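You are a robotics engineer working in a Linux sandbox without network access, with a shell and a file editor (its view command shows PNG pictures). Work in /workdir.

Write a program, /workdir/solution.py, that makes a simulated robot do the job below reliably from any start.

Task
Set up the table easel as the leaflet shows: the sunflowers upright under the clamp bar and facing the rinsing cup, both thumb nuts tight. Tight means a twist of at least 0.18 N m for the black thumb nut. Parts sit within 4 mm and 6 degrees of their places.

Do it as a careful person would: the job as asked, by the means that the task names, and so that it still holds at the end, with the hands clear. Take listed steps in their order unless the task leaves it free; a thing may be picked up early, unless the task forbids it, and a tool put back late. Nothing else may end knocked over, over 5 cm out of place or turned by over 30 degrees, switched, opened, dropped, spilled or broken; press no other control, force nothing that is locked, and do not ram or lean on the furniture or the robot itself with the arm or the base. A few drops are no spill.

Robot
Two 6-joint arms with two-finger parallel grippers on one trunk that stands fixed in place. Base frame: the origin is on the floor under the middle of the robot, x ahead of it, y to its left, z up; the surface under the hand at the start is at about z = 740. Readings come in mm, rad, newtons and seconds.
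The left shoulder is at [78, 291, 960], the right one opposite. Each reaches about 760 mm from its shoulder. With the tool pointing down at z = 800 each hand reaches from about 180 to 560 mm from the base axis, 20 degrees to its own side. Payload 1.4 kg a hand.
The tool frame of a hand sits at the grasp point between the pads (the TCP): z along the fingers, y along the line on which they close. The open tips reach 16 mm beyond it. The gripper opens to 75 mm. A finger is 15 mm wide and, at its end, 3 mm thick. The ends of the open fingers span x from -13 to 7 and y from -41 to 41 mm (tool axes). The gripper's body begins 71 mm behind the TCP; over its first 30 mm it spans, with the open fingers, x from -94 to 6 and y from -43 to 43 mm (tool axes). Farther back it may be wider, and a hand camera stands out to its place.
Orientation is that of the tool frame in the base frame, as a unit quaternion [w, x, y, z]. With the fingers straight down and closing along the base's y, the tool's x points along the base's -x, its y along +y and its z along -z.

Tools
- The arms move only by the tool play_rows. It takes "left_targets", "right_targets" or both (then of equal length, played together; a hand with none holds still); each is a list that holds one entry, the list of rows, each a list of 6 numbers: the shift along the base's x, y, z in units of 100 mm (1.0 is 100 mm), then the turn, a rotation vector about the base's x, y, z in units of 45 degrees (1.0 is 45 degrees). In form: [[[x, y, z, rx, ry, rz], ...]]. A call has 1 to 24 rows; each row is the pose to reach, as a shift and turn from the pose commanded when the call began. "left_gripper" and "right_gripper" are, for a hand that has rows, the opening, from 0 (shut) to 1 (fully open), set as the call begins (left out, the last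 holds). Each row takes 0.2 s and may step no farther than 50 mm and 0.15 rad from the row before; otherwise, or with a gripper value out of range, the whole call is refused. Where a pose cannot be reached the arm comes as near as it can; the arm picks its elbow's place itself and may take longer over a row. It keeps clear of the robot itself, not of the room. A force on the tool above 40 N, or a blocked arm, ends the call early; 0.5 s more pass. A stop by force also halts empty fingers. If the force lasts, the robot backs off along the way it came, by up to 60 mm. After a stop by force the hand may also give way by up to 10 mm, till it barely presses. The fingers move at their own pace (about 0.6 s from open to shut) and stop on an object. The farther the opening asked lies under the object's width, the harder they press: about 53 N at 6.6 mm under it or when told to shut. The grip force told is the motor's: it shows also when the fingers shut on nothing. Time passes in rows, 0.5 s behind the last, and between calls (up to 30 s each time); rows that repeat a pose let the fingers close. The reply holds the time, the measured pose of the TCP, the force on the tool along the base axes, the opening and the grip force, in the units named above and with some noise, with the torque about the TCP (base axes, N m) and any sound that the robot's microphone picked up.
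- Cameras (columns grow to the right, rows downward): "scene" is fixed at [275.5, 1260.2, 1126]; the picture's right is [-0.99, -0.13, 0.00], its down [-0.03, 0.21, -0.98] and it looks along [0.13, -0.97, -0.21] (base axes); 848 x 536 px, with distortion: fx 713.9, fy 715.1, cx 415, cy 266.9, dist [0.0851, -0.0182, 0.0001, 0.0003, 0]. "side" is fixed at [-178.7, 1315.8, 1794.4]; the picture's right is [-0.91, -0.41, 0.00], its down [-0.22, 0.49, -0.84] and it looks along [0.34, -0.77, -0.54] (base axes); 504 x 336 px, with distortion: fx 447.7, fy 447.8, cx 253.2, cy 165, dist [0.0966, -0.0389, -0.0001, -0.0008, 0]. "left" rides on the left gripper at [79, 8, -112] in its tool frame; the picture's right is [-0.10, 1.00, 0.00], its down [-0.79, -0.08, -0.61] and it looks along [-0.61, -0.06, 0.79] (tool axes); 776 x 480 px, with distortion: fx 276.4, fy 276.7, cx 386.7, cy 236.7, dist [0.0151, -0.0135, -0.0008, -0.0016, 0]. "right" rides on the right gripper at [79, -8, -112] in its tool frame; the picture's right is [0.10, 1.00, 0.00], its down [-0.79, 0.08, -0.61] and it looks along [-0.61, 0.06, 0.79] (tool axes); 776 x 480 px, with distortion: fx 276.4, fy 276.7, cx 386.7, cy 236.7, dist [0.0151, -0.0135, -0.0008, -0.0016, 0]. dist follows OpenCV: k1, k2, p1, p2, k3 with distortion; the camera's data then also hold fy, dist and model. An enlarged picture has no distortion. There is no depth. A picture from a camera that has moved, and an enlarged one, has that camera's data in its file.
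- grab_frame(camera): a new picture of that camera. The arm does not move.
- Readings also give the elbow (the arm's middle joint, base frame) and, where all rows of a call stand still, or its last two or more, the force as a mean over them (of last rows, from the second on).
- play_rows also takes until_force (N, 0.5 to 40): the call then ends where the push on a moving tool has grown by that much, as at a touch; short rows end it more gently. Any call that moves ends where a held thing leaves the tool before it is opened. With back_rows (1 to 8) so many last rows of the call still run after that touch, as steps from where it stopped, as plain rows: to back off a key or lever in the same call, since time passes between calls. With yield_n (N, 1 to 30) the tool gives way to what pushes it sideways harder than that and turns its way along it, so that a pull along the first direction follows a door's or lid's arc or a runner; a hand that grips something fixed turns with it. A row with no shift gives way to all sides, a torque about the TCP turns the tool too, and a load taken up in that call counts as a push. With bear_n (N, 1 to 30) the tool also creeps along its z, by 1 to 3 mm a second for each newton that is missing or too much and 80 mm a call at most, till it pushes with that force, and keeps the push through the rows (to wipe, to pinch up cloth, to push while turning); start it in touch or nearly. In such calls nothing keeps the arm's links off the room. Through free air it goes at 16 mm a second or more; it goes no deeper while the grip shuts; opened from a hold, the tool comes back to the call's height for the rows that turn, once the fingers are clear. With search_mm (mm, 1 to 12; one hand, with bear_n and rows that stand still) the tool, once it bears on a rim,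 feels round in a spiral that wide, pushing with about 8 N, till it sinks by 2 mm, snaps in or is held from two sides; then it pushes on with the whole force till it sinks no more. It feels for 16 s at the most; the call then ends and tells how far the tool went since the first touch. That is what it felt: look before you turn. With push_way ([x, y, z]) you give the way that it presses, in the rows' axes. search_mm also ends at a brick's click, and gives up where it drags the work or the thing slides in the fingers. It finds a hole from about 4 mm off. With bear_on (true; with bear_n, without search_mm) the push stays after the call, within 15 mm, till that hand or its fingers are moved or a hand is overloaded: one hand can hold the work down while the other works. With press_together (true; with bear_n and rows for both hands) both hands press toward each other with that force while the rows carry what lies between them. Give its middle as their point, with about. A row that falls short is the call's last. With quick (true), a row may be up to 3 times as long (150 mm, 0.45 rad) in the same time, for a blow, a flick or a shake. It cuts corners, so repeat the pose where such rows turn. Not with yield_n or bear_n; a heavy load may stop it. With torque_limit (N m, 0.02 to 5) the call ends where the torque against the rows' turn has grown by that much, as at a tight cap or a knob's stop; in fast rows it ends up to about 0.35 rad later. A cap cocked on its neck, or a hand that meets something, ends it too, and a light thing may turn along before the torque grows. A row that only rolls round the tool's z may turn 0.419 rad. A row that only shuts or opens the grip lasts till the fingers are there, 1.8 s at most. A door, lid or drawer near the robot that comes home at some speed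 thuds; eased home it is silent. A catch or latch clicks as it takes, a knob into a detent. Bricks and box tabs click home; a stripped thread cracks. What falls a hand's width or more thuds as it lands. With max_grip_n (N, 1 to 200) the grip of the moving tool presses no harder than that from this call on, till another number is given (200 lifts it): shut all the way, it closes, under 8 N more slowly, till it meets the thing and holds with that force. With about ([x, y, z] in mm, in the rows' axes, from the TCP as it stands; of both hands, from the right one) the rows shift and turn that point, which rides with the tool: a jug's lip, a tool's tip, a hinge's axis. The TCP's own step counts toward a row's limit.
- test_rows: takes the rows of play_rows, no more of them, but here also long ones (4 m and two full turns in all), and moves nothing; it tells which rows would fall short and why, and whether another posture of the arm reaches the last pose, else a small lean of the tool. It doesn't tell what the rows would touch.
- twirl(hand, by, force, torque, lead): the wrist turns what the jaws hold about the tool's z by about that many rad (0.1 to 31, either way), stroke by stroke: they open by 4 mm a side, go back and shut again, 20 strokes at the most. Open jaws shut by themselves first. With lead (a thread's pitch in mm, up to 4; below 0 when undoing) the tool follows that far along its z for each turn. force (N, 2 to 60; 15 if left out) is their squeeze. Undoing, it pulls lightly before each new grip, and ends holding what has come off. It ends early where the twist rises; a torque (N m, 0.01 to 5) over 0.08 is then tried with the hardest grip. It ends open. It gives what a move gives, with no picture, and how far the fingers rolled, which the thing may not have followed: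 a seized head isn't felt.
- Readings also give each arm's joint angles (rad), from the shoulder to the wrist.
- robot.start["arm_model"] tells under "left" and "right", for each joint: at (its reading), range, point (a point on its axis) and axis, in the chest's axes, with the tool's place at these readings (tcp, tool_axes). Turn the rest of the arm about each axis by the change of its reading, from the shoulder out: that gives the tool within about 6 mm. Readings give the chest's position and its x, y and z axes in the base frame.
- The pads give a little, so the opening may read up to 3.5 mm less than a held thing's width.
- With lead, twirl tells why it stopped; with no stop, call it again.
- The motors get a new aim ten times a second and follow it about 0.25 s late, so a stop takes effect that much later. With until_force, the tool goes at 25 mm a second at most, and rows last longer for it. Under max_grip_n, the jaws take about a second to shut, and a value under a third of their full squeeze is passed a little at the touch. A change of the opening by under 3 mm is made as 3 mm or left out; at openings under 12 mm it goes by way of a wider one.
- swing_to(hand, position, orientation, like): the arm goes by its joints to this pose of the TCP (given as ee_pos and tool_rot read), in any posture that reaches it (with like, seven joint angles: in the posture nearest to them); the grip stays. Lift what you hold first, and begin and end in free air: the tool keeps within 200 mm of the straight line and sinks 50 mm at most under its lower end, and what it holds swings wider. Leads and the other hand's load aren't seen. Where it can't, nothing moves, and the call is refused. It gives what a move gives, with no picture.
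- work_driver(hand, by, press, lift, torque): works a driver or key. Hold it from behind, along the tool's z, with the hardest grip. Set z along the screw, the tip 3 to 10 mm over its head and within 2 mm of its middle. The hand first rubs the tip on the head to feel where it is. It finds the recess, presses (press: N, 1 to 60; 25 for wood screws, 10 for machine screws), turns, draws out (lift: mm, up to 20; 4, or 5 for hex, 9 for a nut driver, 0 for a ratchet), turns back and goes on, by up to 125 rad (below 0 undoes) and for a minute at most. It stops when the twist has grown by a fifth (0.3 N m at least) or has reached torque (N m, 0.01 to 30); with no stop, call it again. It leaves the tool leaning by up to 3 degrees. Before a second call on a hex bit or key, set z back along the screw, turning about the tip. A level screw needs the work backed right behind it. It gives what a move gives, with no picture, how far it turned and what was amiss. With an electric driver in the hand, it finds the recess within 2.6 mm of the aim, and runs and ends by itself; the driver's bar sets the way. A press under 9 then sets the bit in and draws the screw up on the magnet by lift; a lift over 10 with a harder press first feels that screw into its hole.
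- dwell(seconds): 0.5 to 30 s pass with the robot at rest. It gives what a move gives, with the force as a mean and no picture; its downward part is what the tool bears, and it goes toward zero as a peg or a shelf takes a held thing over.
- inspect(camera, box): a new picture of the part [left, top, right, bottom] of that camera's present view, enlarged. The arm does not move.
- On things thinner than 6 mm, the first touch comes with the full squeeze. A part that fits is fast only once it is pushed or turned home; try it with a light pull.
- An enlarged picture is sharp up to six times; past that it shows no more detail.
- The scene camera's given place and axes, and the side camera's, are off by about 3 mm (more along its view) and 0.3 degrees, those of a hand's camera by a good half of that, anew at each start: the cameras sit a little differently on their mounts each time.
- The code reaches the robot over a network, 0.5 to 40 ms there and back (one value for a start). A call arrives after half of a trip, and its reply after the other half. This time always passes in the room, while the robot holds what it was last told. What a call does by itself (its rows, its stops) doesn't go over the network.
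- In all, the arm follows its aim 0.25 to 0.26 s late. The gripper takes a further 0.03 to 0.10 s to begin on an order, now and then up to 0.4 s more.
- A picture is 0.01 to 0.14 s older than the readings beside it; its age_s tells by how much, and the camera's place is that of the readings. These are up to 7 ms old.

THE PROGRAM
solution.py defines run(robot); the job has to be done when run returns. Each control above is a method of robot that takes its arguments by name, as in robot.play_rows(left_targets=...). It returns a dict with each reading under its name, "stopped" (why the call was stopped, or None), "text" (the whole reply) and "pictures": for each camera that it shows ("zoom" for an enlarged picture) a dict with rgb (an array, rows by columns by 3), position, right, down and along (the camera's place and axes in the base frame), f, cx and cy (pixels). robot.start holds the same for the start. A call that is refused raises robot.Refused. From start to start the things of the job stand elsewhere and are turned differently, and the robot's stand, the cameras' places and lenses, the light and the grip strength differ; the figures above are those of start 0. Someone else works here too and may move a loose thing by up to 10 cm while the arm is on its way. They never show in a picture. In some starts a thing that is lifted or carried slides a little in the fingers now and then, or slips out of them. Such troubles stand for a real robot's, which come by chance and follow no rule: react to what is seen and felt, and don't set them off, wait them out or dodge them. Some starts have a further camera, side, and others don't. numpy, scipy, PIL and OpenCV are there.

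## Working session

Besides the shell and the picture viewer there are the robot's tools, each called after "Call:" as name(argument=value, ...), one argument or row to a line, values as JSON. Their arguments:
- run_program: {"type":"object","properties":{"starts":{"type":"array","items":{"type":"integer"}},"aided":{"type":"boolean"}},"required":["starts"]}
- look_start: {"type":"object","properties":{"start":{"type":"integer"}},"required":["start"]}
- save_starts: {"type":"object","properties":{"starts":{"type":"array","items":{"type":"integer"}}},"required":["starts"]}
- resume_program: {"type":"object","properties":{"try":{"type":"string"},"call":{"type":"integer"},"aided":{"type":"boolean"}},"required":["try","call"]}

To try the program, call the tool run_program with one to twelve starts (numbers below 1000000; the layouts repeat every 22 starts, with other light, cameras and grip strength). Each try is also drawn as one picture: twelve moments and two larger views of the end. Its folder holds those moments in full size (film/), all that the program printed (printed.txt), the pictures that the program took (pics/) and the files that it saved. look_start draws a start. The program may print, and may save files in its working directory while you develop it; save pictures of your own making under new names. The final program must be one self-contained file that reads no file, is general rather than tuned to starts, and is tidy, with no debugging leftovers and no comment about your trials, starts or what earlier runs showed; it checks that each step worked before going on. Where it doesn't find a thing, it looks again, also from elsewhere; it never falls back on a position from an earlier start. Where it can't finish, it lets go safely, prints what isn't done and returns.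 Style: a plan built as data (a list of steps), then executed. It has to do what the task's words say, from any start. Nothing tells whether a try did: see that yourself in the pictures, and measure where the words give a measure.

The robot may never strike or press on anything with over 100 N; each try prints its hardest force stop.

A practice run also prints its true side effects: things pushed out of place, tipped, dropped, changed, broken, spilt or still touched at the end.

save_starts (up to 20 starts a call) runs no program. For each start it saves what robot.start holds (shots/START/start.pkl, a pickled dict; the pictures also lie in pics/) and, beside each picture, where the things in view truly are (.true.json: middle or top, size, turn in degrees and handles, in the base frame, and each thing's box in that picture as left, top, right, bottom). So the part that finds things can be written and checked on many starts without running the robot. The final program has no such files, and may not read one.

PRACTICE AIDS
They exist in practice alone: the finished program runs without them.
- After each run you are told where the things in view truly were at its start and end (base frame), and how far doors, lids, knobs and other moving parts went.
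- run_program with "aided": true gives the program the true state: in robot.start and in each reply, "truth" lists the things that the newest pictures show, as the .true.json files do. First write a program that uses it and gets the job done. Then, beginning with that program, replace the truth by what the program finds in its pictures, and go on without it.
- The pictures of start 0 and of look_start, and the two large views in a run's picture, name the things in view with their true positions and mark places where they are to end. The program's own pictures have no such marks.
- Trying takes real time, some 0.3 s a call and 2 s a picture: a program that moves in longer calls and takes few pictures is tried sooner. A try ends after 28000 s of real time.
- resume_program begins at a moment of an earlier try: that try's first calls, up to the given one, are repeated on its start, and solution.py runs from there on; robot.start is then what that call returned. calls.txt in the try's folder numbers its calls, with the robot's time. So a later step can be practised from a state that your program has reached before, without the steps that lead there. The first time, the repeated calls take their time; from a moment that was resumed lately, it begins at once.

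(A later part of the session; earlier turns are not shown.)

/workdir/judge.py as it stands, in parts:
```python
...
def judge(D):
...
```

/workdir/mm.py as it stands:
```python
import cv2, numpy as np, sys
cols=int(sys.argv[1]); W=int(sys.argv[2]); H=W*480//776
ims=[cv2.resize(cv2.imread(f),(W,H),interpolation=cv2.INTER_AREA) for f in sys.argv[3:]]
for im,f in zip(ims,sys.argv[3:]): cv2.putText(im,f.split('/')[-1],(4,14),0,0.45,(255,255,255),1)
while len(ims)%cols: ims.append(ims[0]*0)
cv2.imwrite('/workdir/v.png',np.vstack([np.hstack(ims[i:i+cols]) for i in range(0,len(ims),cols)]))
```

```bash
cd /workdir; md5sum solution.py final_048.py; cat > judge4.py <<'E'
from judge import judge
# 121: second upright not listed, 125: second nut not listed -> the listed one is entered twice
judge({
118:[(390,97,760,103),(351,149,874,-78),(377,33,874,-78),(375,94,819,103),(384,96,883,103),(375,94,949,103),(364,91,987,-76),(439,107,771,0),(351,149,1001,0),(377,33,1001,0)],
119:[(413,-13,760,87),(393,48,874,87),(386,-71,874,-93),(400,-12,819,87),(412,-11,882,87),(402,-12,949,87),(390,-12,987,-93),(463,-15,771,0),(394,48,1001,0),(387,-71,1001,0)],
120:[(485,19,760,-171),(430,-14,874,-171),(547,5,874,-171),(487,6,819,-171),(487,18,883,-171),(487,8,949,-171),(488,-4,987,9),(476,69,771,0),(547,6,1001,0),(429,-13,1001,0)],
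121:[(493,-46,760,150),(429,-38,873,-30),(429,-38,873,-30),(486,-58,819,150),(490,-50,883,150),(486,-57,949,150),(480,-68,987,151),(517,-2,771,0),(429,-38,1001,0),(532,-97,1001,0)],
122:[(367,-7,760,90),(343,-66,873,-90),(342,53,873,-90),(353,-7,819,90),(363,-6,883,90),(355,-7,949,90),(342,-6,987,-90),(417,-7,771,0),(342,53,1001,0),(343,-66,1001,0)],
123:[(460,-209,760,-37),(522,-226,874,-37),(427,-154,874,-36),(468,-198,819,-37),(461,-207,883,-37),(467,-200,949,-37),(474,-191,987,142),(431,-249,771,0),(427,-155,1001,0),(522,-226,1001,0)],
124:[(374,-32,760,90),(350,28,874,-90),(349,-91,874,-91),(360,-32,819,90),(372,-32,883,90),(362,-32,949,90),(351,-32,987,-89),(424,-33,771,0),(351,28,1001,0),(351,-91,1001,0)],
125:[(418,-274,760,60),(427,-210,874,-120),(367,-314,874,-120),(406,-267,819,60),(417,-272,882,60),(408,-268,948,60),(398,-263,987,60),(461,-299,771,0),(428,-211,1001,0),(428,-211,1001,0)],
126:[(437,-53,760,-88),(464,-112,873,-88),(460,7,873,-88),(451,-53,819,-88),(439,-53,883,-88),(449,-53,949,-88),(461,-52,987,92),(387,-56,771,0),(463,-112,1001,0),(459,7,1001,0)],
127:[(472,-194,760,-179),(413,-219,873,-178),(533,-217,873,-178),(473,-207,819,-179),(472,-196,883,-179),(473,-206,949,-179),(472,-218,987,-179),(471,-143,771,0),(413,-219,1001,0),(533,-216,1001,0)],
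128:[(468,-40,760,-86),(488,21,873,-86),(496,-98,873,-86),(482,-39,819,-86),(470,-41,883,-86),(480,-39,949,-86),(491,-38,987,-87),(419,-44,771,0),(495,-98,1001,0),(488,21,1001,0)],
130:[(401,-168,760,-50),(381,-106,873,-49),(459,-197,873,-50),(412,-159,819,-50),(403,-166,883,-50),(411,-160,949,-50),(419,-152,987,130),(363,-199,771,0),(381,-107,1001,0),(458,-197,1001,0)]})
E
python3 judge4.py; for s in 121 125; do ls runs/048_start$s/pics/*.png | sort -t/ -k4 -n | tail -12 | tr '\n' ' '; echo; done; python3 mm.py 4 480 $(ls runs/048_start121/pics/*.png | sort -t/ -k4 -n | tail -4) $(ls runs/048_start125/pics/*.png | sort -t/ -k4 -n | tail -4)
```

```text
c823f83ef42ae855c394f96cf1676b68  solution.py
c823f83ef42ae855c394f96cf1676b68  final_048.py
118 worst shift 2.3 (clamp [ 0.5  2.3 -0.2]) worst turn 1  canvas [0.4 2.1 0.8]
119 worst shift 3.5 (canvas [ 1.9 -2.9 -0.2]) worst turn 0  canvas [ 1.9 -2.9 -0.2]
120 worst shift 3.4 (canvas [-1.8 -2.7  0.8]) worst turn 0  canvas [-1.8 -2.7  0.8]
121 worst shift 1.4 (canvas [0.6 1.  0.8]) worst turn 1  canvas [0.6 1.  0.8]
122 worst shift 1.4 (post [-1.  -1.  -0.3]) worst turn 0  canvas [1.  0.  0.8]
123 worst shift 2.2 (head [ 0.3 -2.2  0. ]) worst turn 1  canvas [-0.4 -1.8  0.8]
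124 worst shift 2.2 (nut [-1. -2.  0.]) worst turn 1  canvas [-0.  -2.   0.8]
125 worst shift 2.5 (canvas [ 1.2 -2.1 -0.2]) worst turn 0  canvas [ 1.2 -2.1 -0.2]
126 worst shift 2.2 (canvas [ 0.1 -2.   0.8]) worst turn 0  canvas [ 0.1 -2.   0.8]
127 worst shift 2.2 (canvas [ 0.  -2.   0.8]) worst turn 1  canvas [ 0.  -2.   0.8]
128 worst shift 2.5 (canvas [ 1.1 -2.1  0.8]) worst turn 1  canvas [ 1.1 -2.1  0.8]
130 worst shift 1.4 (canvas [-0.2 -1.2  0.8]) worst turn 1  canvas [-0.2 -1.2  0.8]
runs/048_start121/pics/937_zoom.png runs/048_start121/pics/938_zoom.png runs/048_start121/pics/939_zoom.png runs/048_start121/pics/941_zoom.png runs/048_start121/pics/942_zoom.png runs/048_start121/pics/943_zoom.png runs/048_start121/pics/944_zoom.png runs/048_start121/pics/957_zoom.png runs/048_start121/pics/958_zoom.png runs/048_start121/pics/959_zoom.png runs/048_start121/pics/962_zoom.png runs/048_start121/pics/963_zoom.png 
runs/048_start125/pics/972_zoom.png runs/048_start125/pics/973_zoom.png runs/048_start125/pics/974_zoom.png runs/048_start125/pics/976_zoom.png runs/048_start125/pics/977_zoom.png runs/048_start125/pics/978_zoom.png runs/048_start125/pics/979_zoom.png runs/048_start125/pics/993_zoom.png runs/048_start125/pics/994_zoom.png runs/048_start125/pics/995_zoom.png runs/048_start125/pics/999_zoom.png runs/048_start125/pics/1000_zoom.png 
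```

View /workdir/runs/048_start125/film.png

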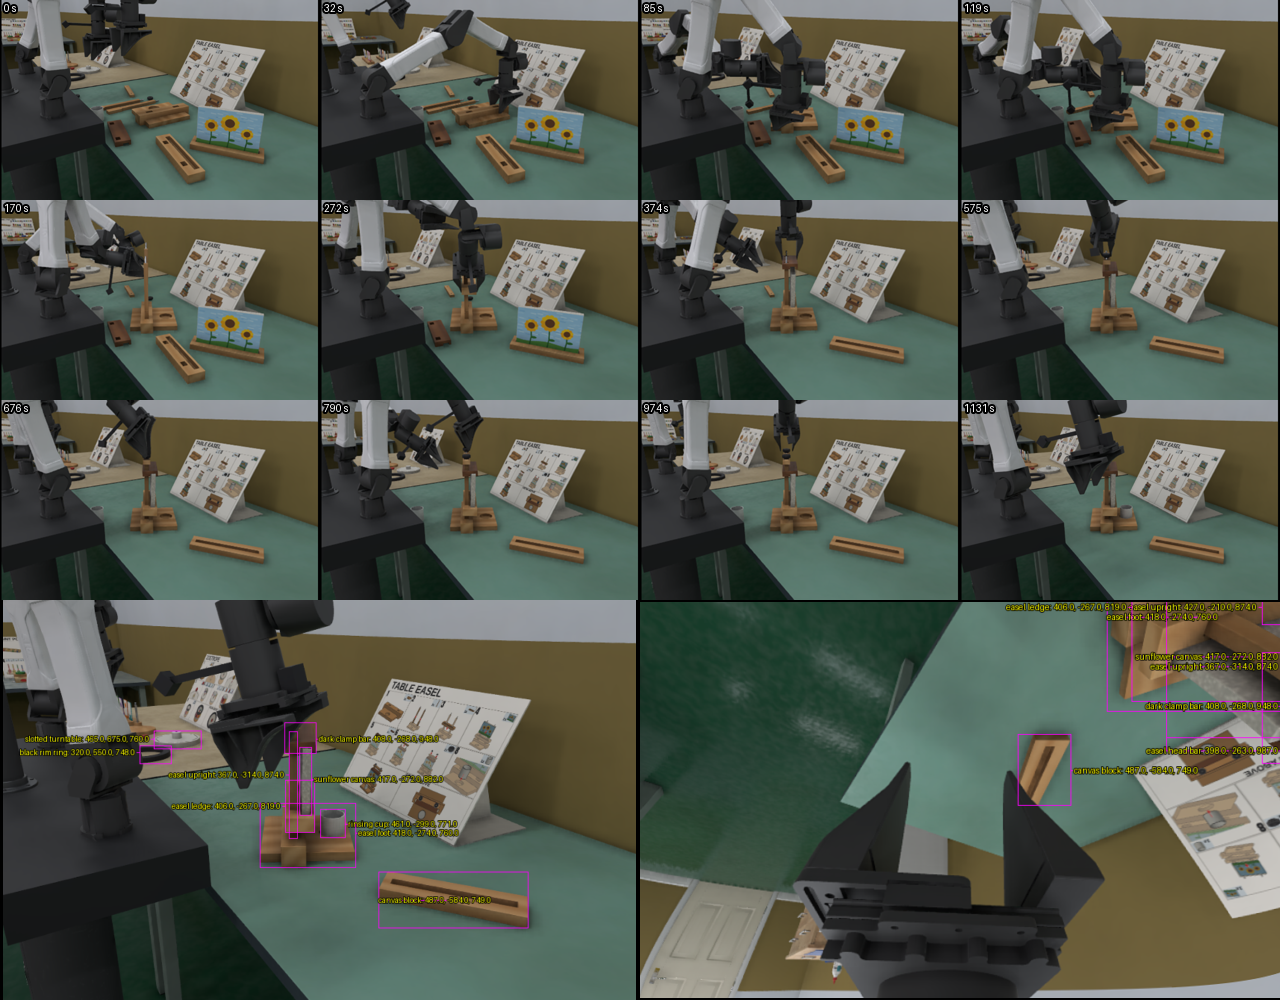

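View /workdir/runs/048_start121/film.png

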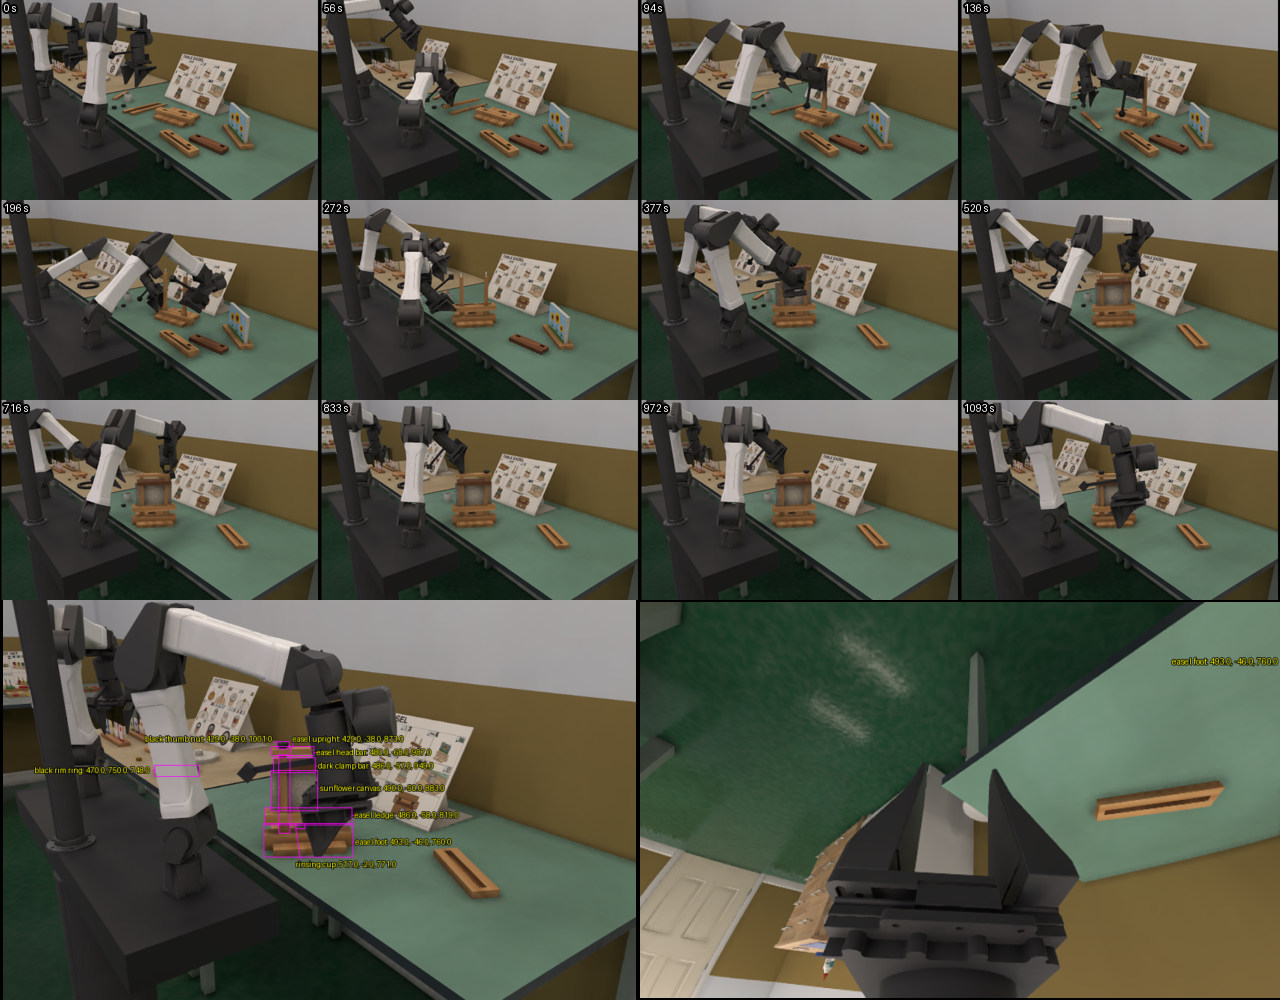

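```bash
cd /workdir && md5sum solution.py final_048.py && wc -l solution.py && python3 -m py_compile solution.py && echo ok && ls runs | tail -15 && ls runs/048_start125/pics | grep png | tail -30 && cat runs/048_start125/printed.txt | tail -30
```

```text
c823f83ef42ae855c394f96cf1676b68  solution.py
c823f83ef42ae855c394f96cf1676b68  final_048.py
2981 solution.py
ok
047_start151
047_start155
047_start173
048_start118
048_start119
048_start120
048_start121
048_start122
048_start123
048_start124
048_start125
048_start126
048_start127
048_start128
048_start130
852_zoom.png
860_zoom.png
866_zoom.png
873_zoom.png
880_zoom.png
886_zoom.png
893_zoom.png
899_zoom.png
920_zoom.png
921_zoom.png
948_zoom.png
949_zoom.png
950_zoom.png
953_zoom.png
954_zoom.png
957_zoom.png
964_zoom.png
965_zoom.png
971_zoom.png
972_zoom.png
973_zoom.png
974_zoom.png
976_zoom.png
977_zoom.png
978_zoom.png
979_zoom.png
993_zoom.png
994_zoom.png
995_zoom.png
999_zoom.png
put the first upright into the foot: the post does not go in
A thumb nut is drawn tight with 0.31 N m.
A thumb nut is drawn tight with 0.34 N m.
The easel is set up.
```

View /workdir/v.png

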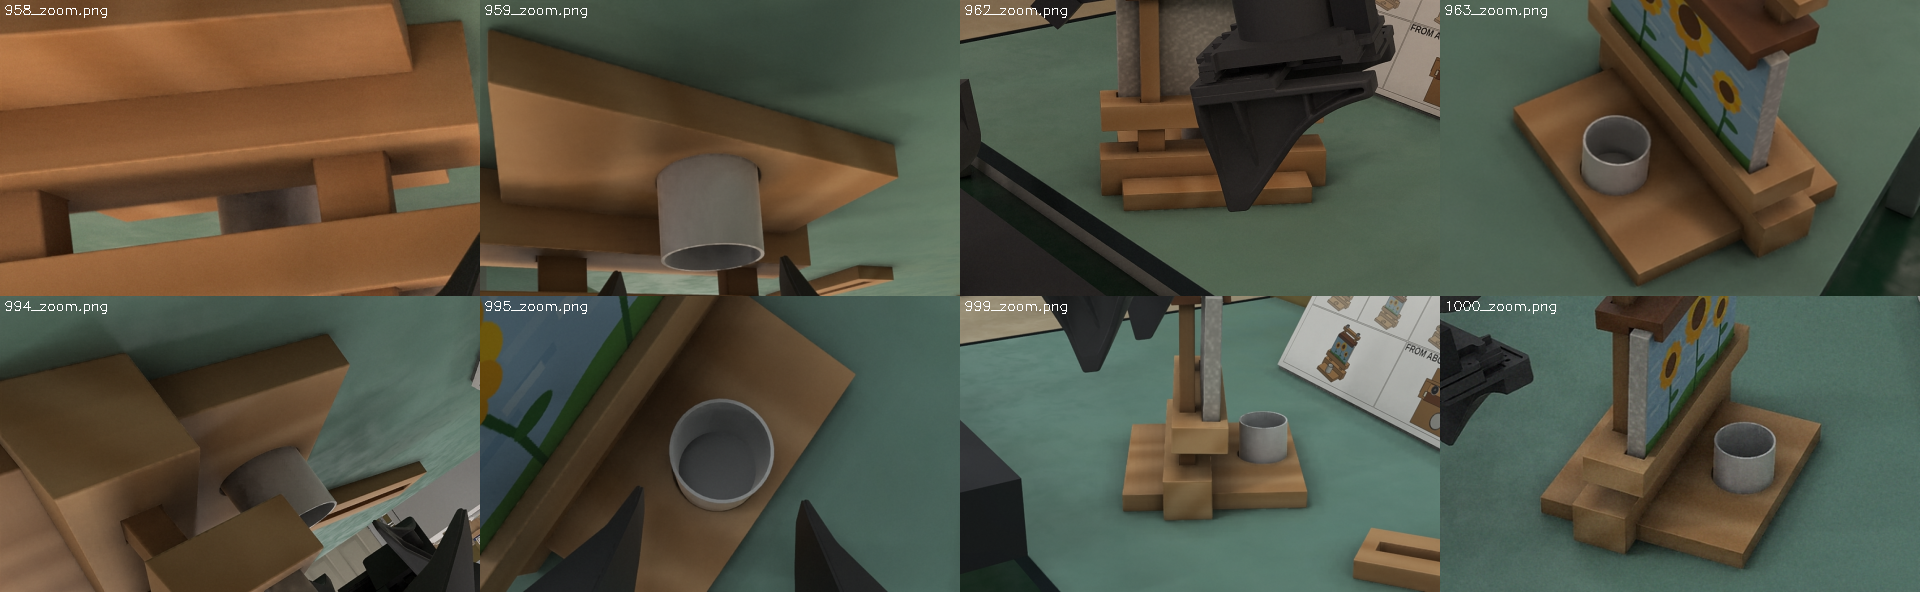

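```bash
cd /workdir && python3 - <<'E'
import cv2, numpy as np
ns=[920,921,948,949,950,953,954,957,964,965,971,972]
t=[]
for n in ns:
    im=cv2.imread(f'runs/048_start125/pics/{n}_zoom.png'); im=cv2.resize(im,(480,296))
    cv2.putText(im,str(n),(4,16),cv2.FONT_HERSHEY_SIMPLEX,0.55,(255,255,255),1); t.append(im)
cv2.imwrite('v2.png',np.vstack([np.hstack(t[i:i+4]) for i in range(0,12,4)]))
E
tail -90 runs/048_start125/calls.txt | cut -c1-110 | grep -n -i -E "twirl|inspect" | head -40
```

```text
11:864 1053.2 s inspect
12:865 1053.2 s inspect
39:892 1073.8 s inspect
40:893 1073.9 s inspect
41:894 1074.0 s inspect
44:897 1078.8 s inspect
45:898 1078.8 s inspect
47:900 1080.0 s inspect
54:907 1087.2 s inspect
55:908 1087.3 s inspect
61:914 1107.6 s inspect
62:915 1107.7 s inspect
63:916 1107.8 s inspect
64:917 1107.8 s inspect
66:919 1109.2 s inspect
67:920 1109.3 s inspect
68:921 1109.4 s inspect
69:922 1109.4 s inspect
83:936 1121.4 s inspect
84:937 1121.5 s inspect
85:938 1121.5 s inspect
89:942 1130.5 s inspect
90:943 1130.6 s inspect
```

View /workdir/v2.png

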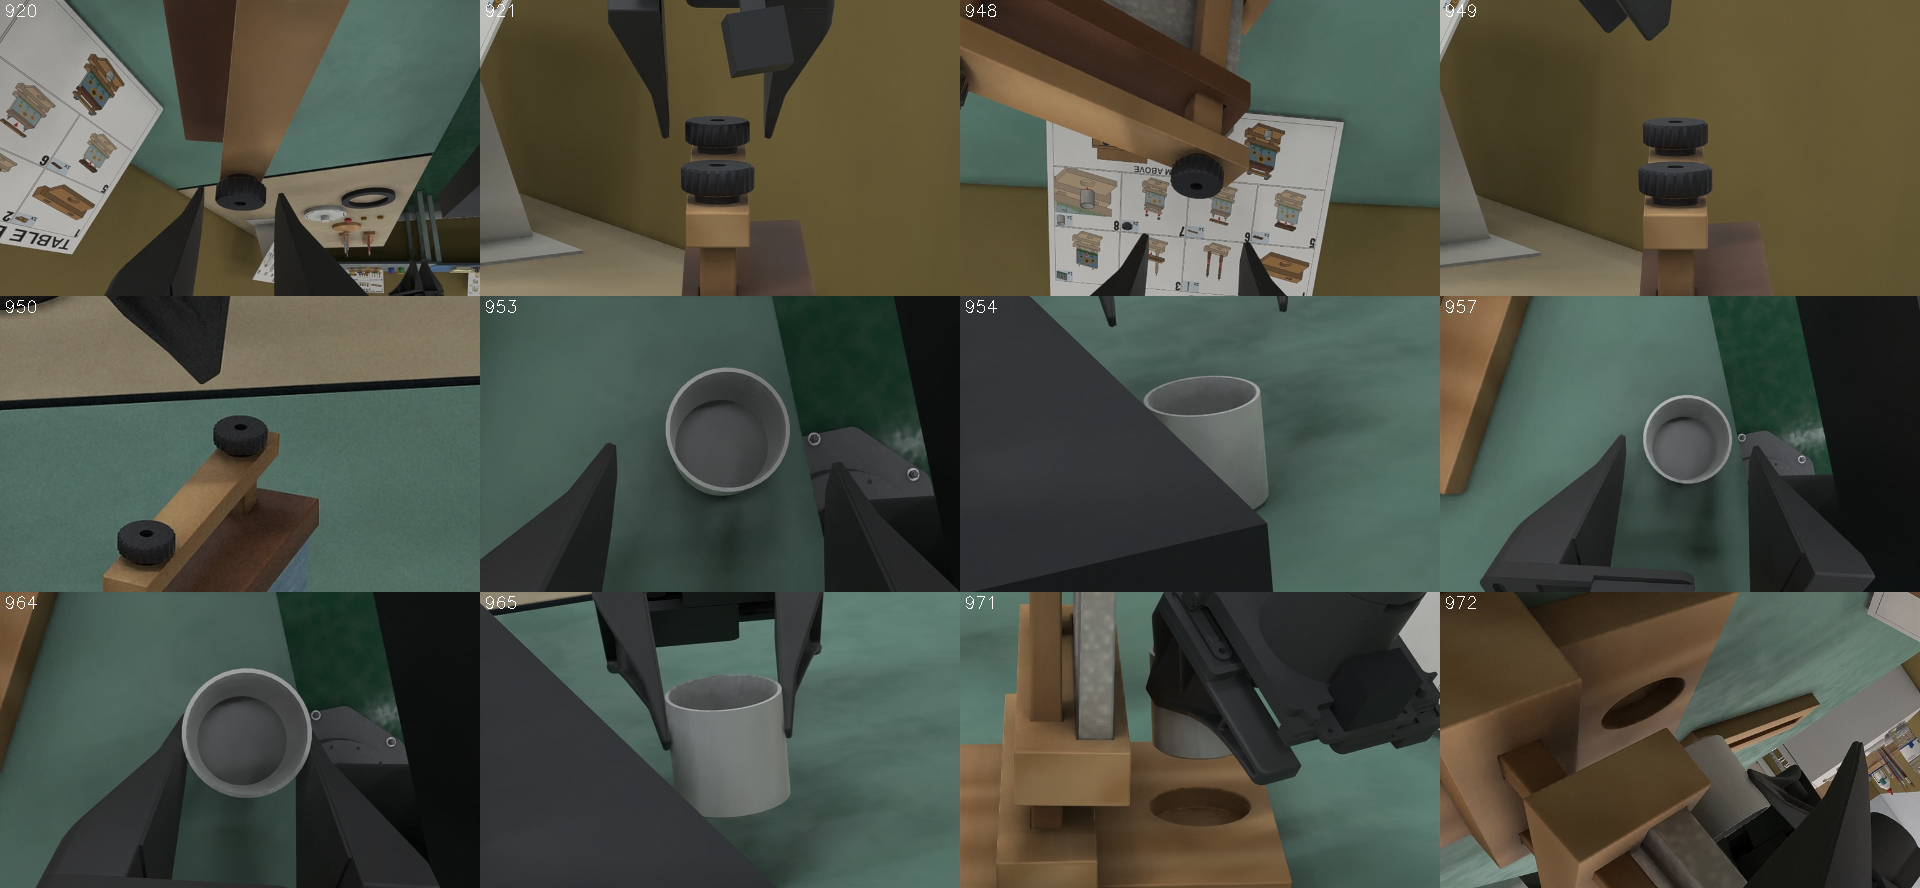

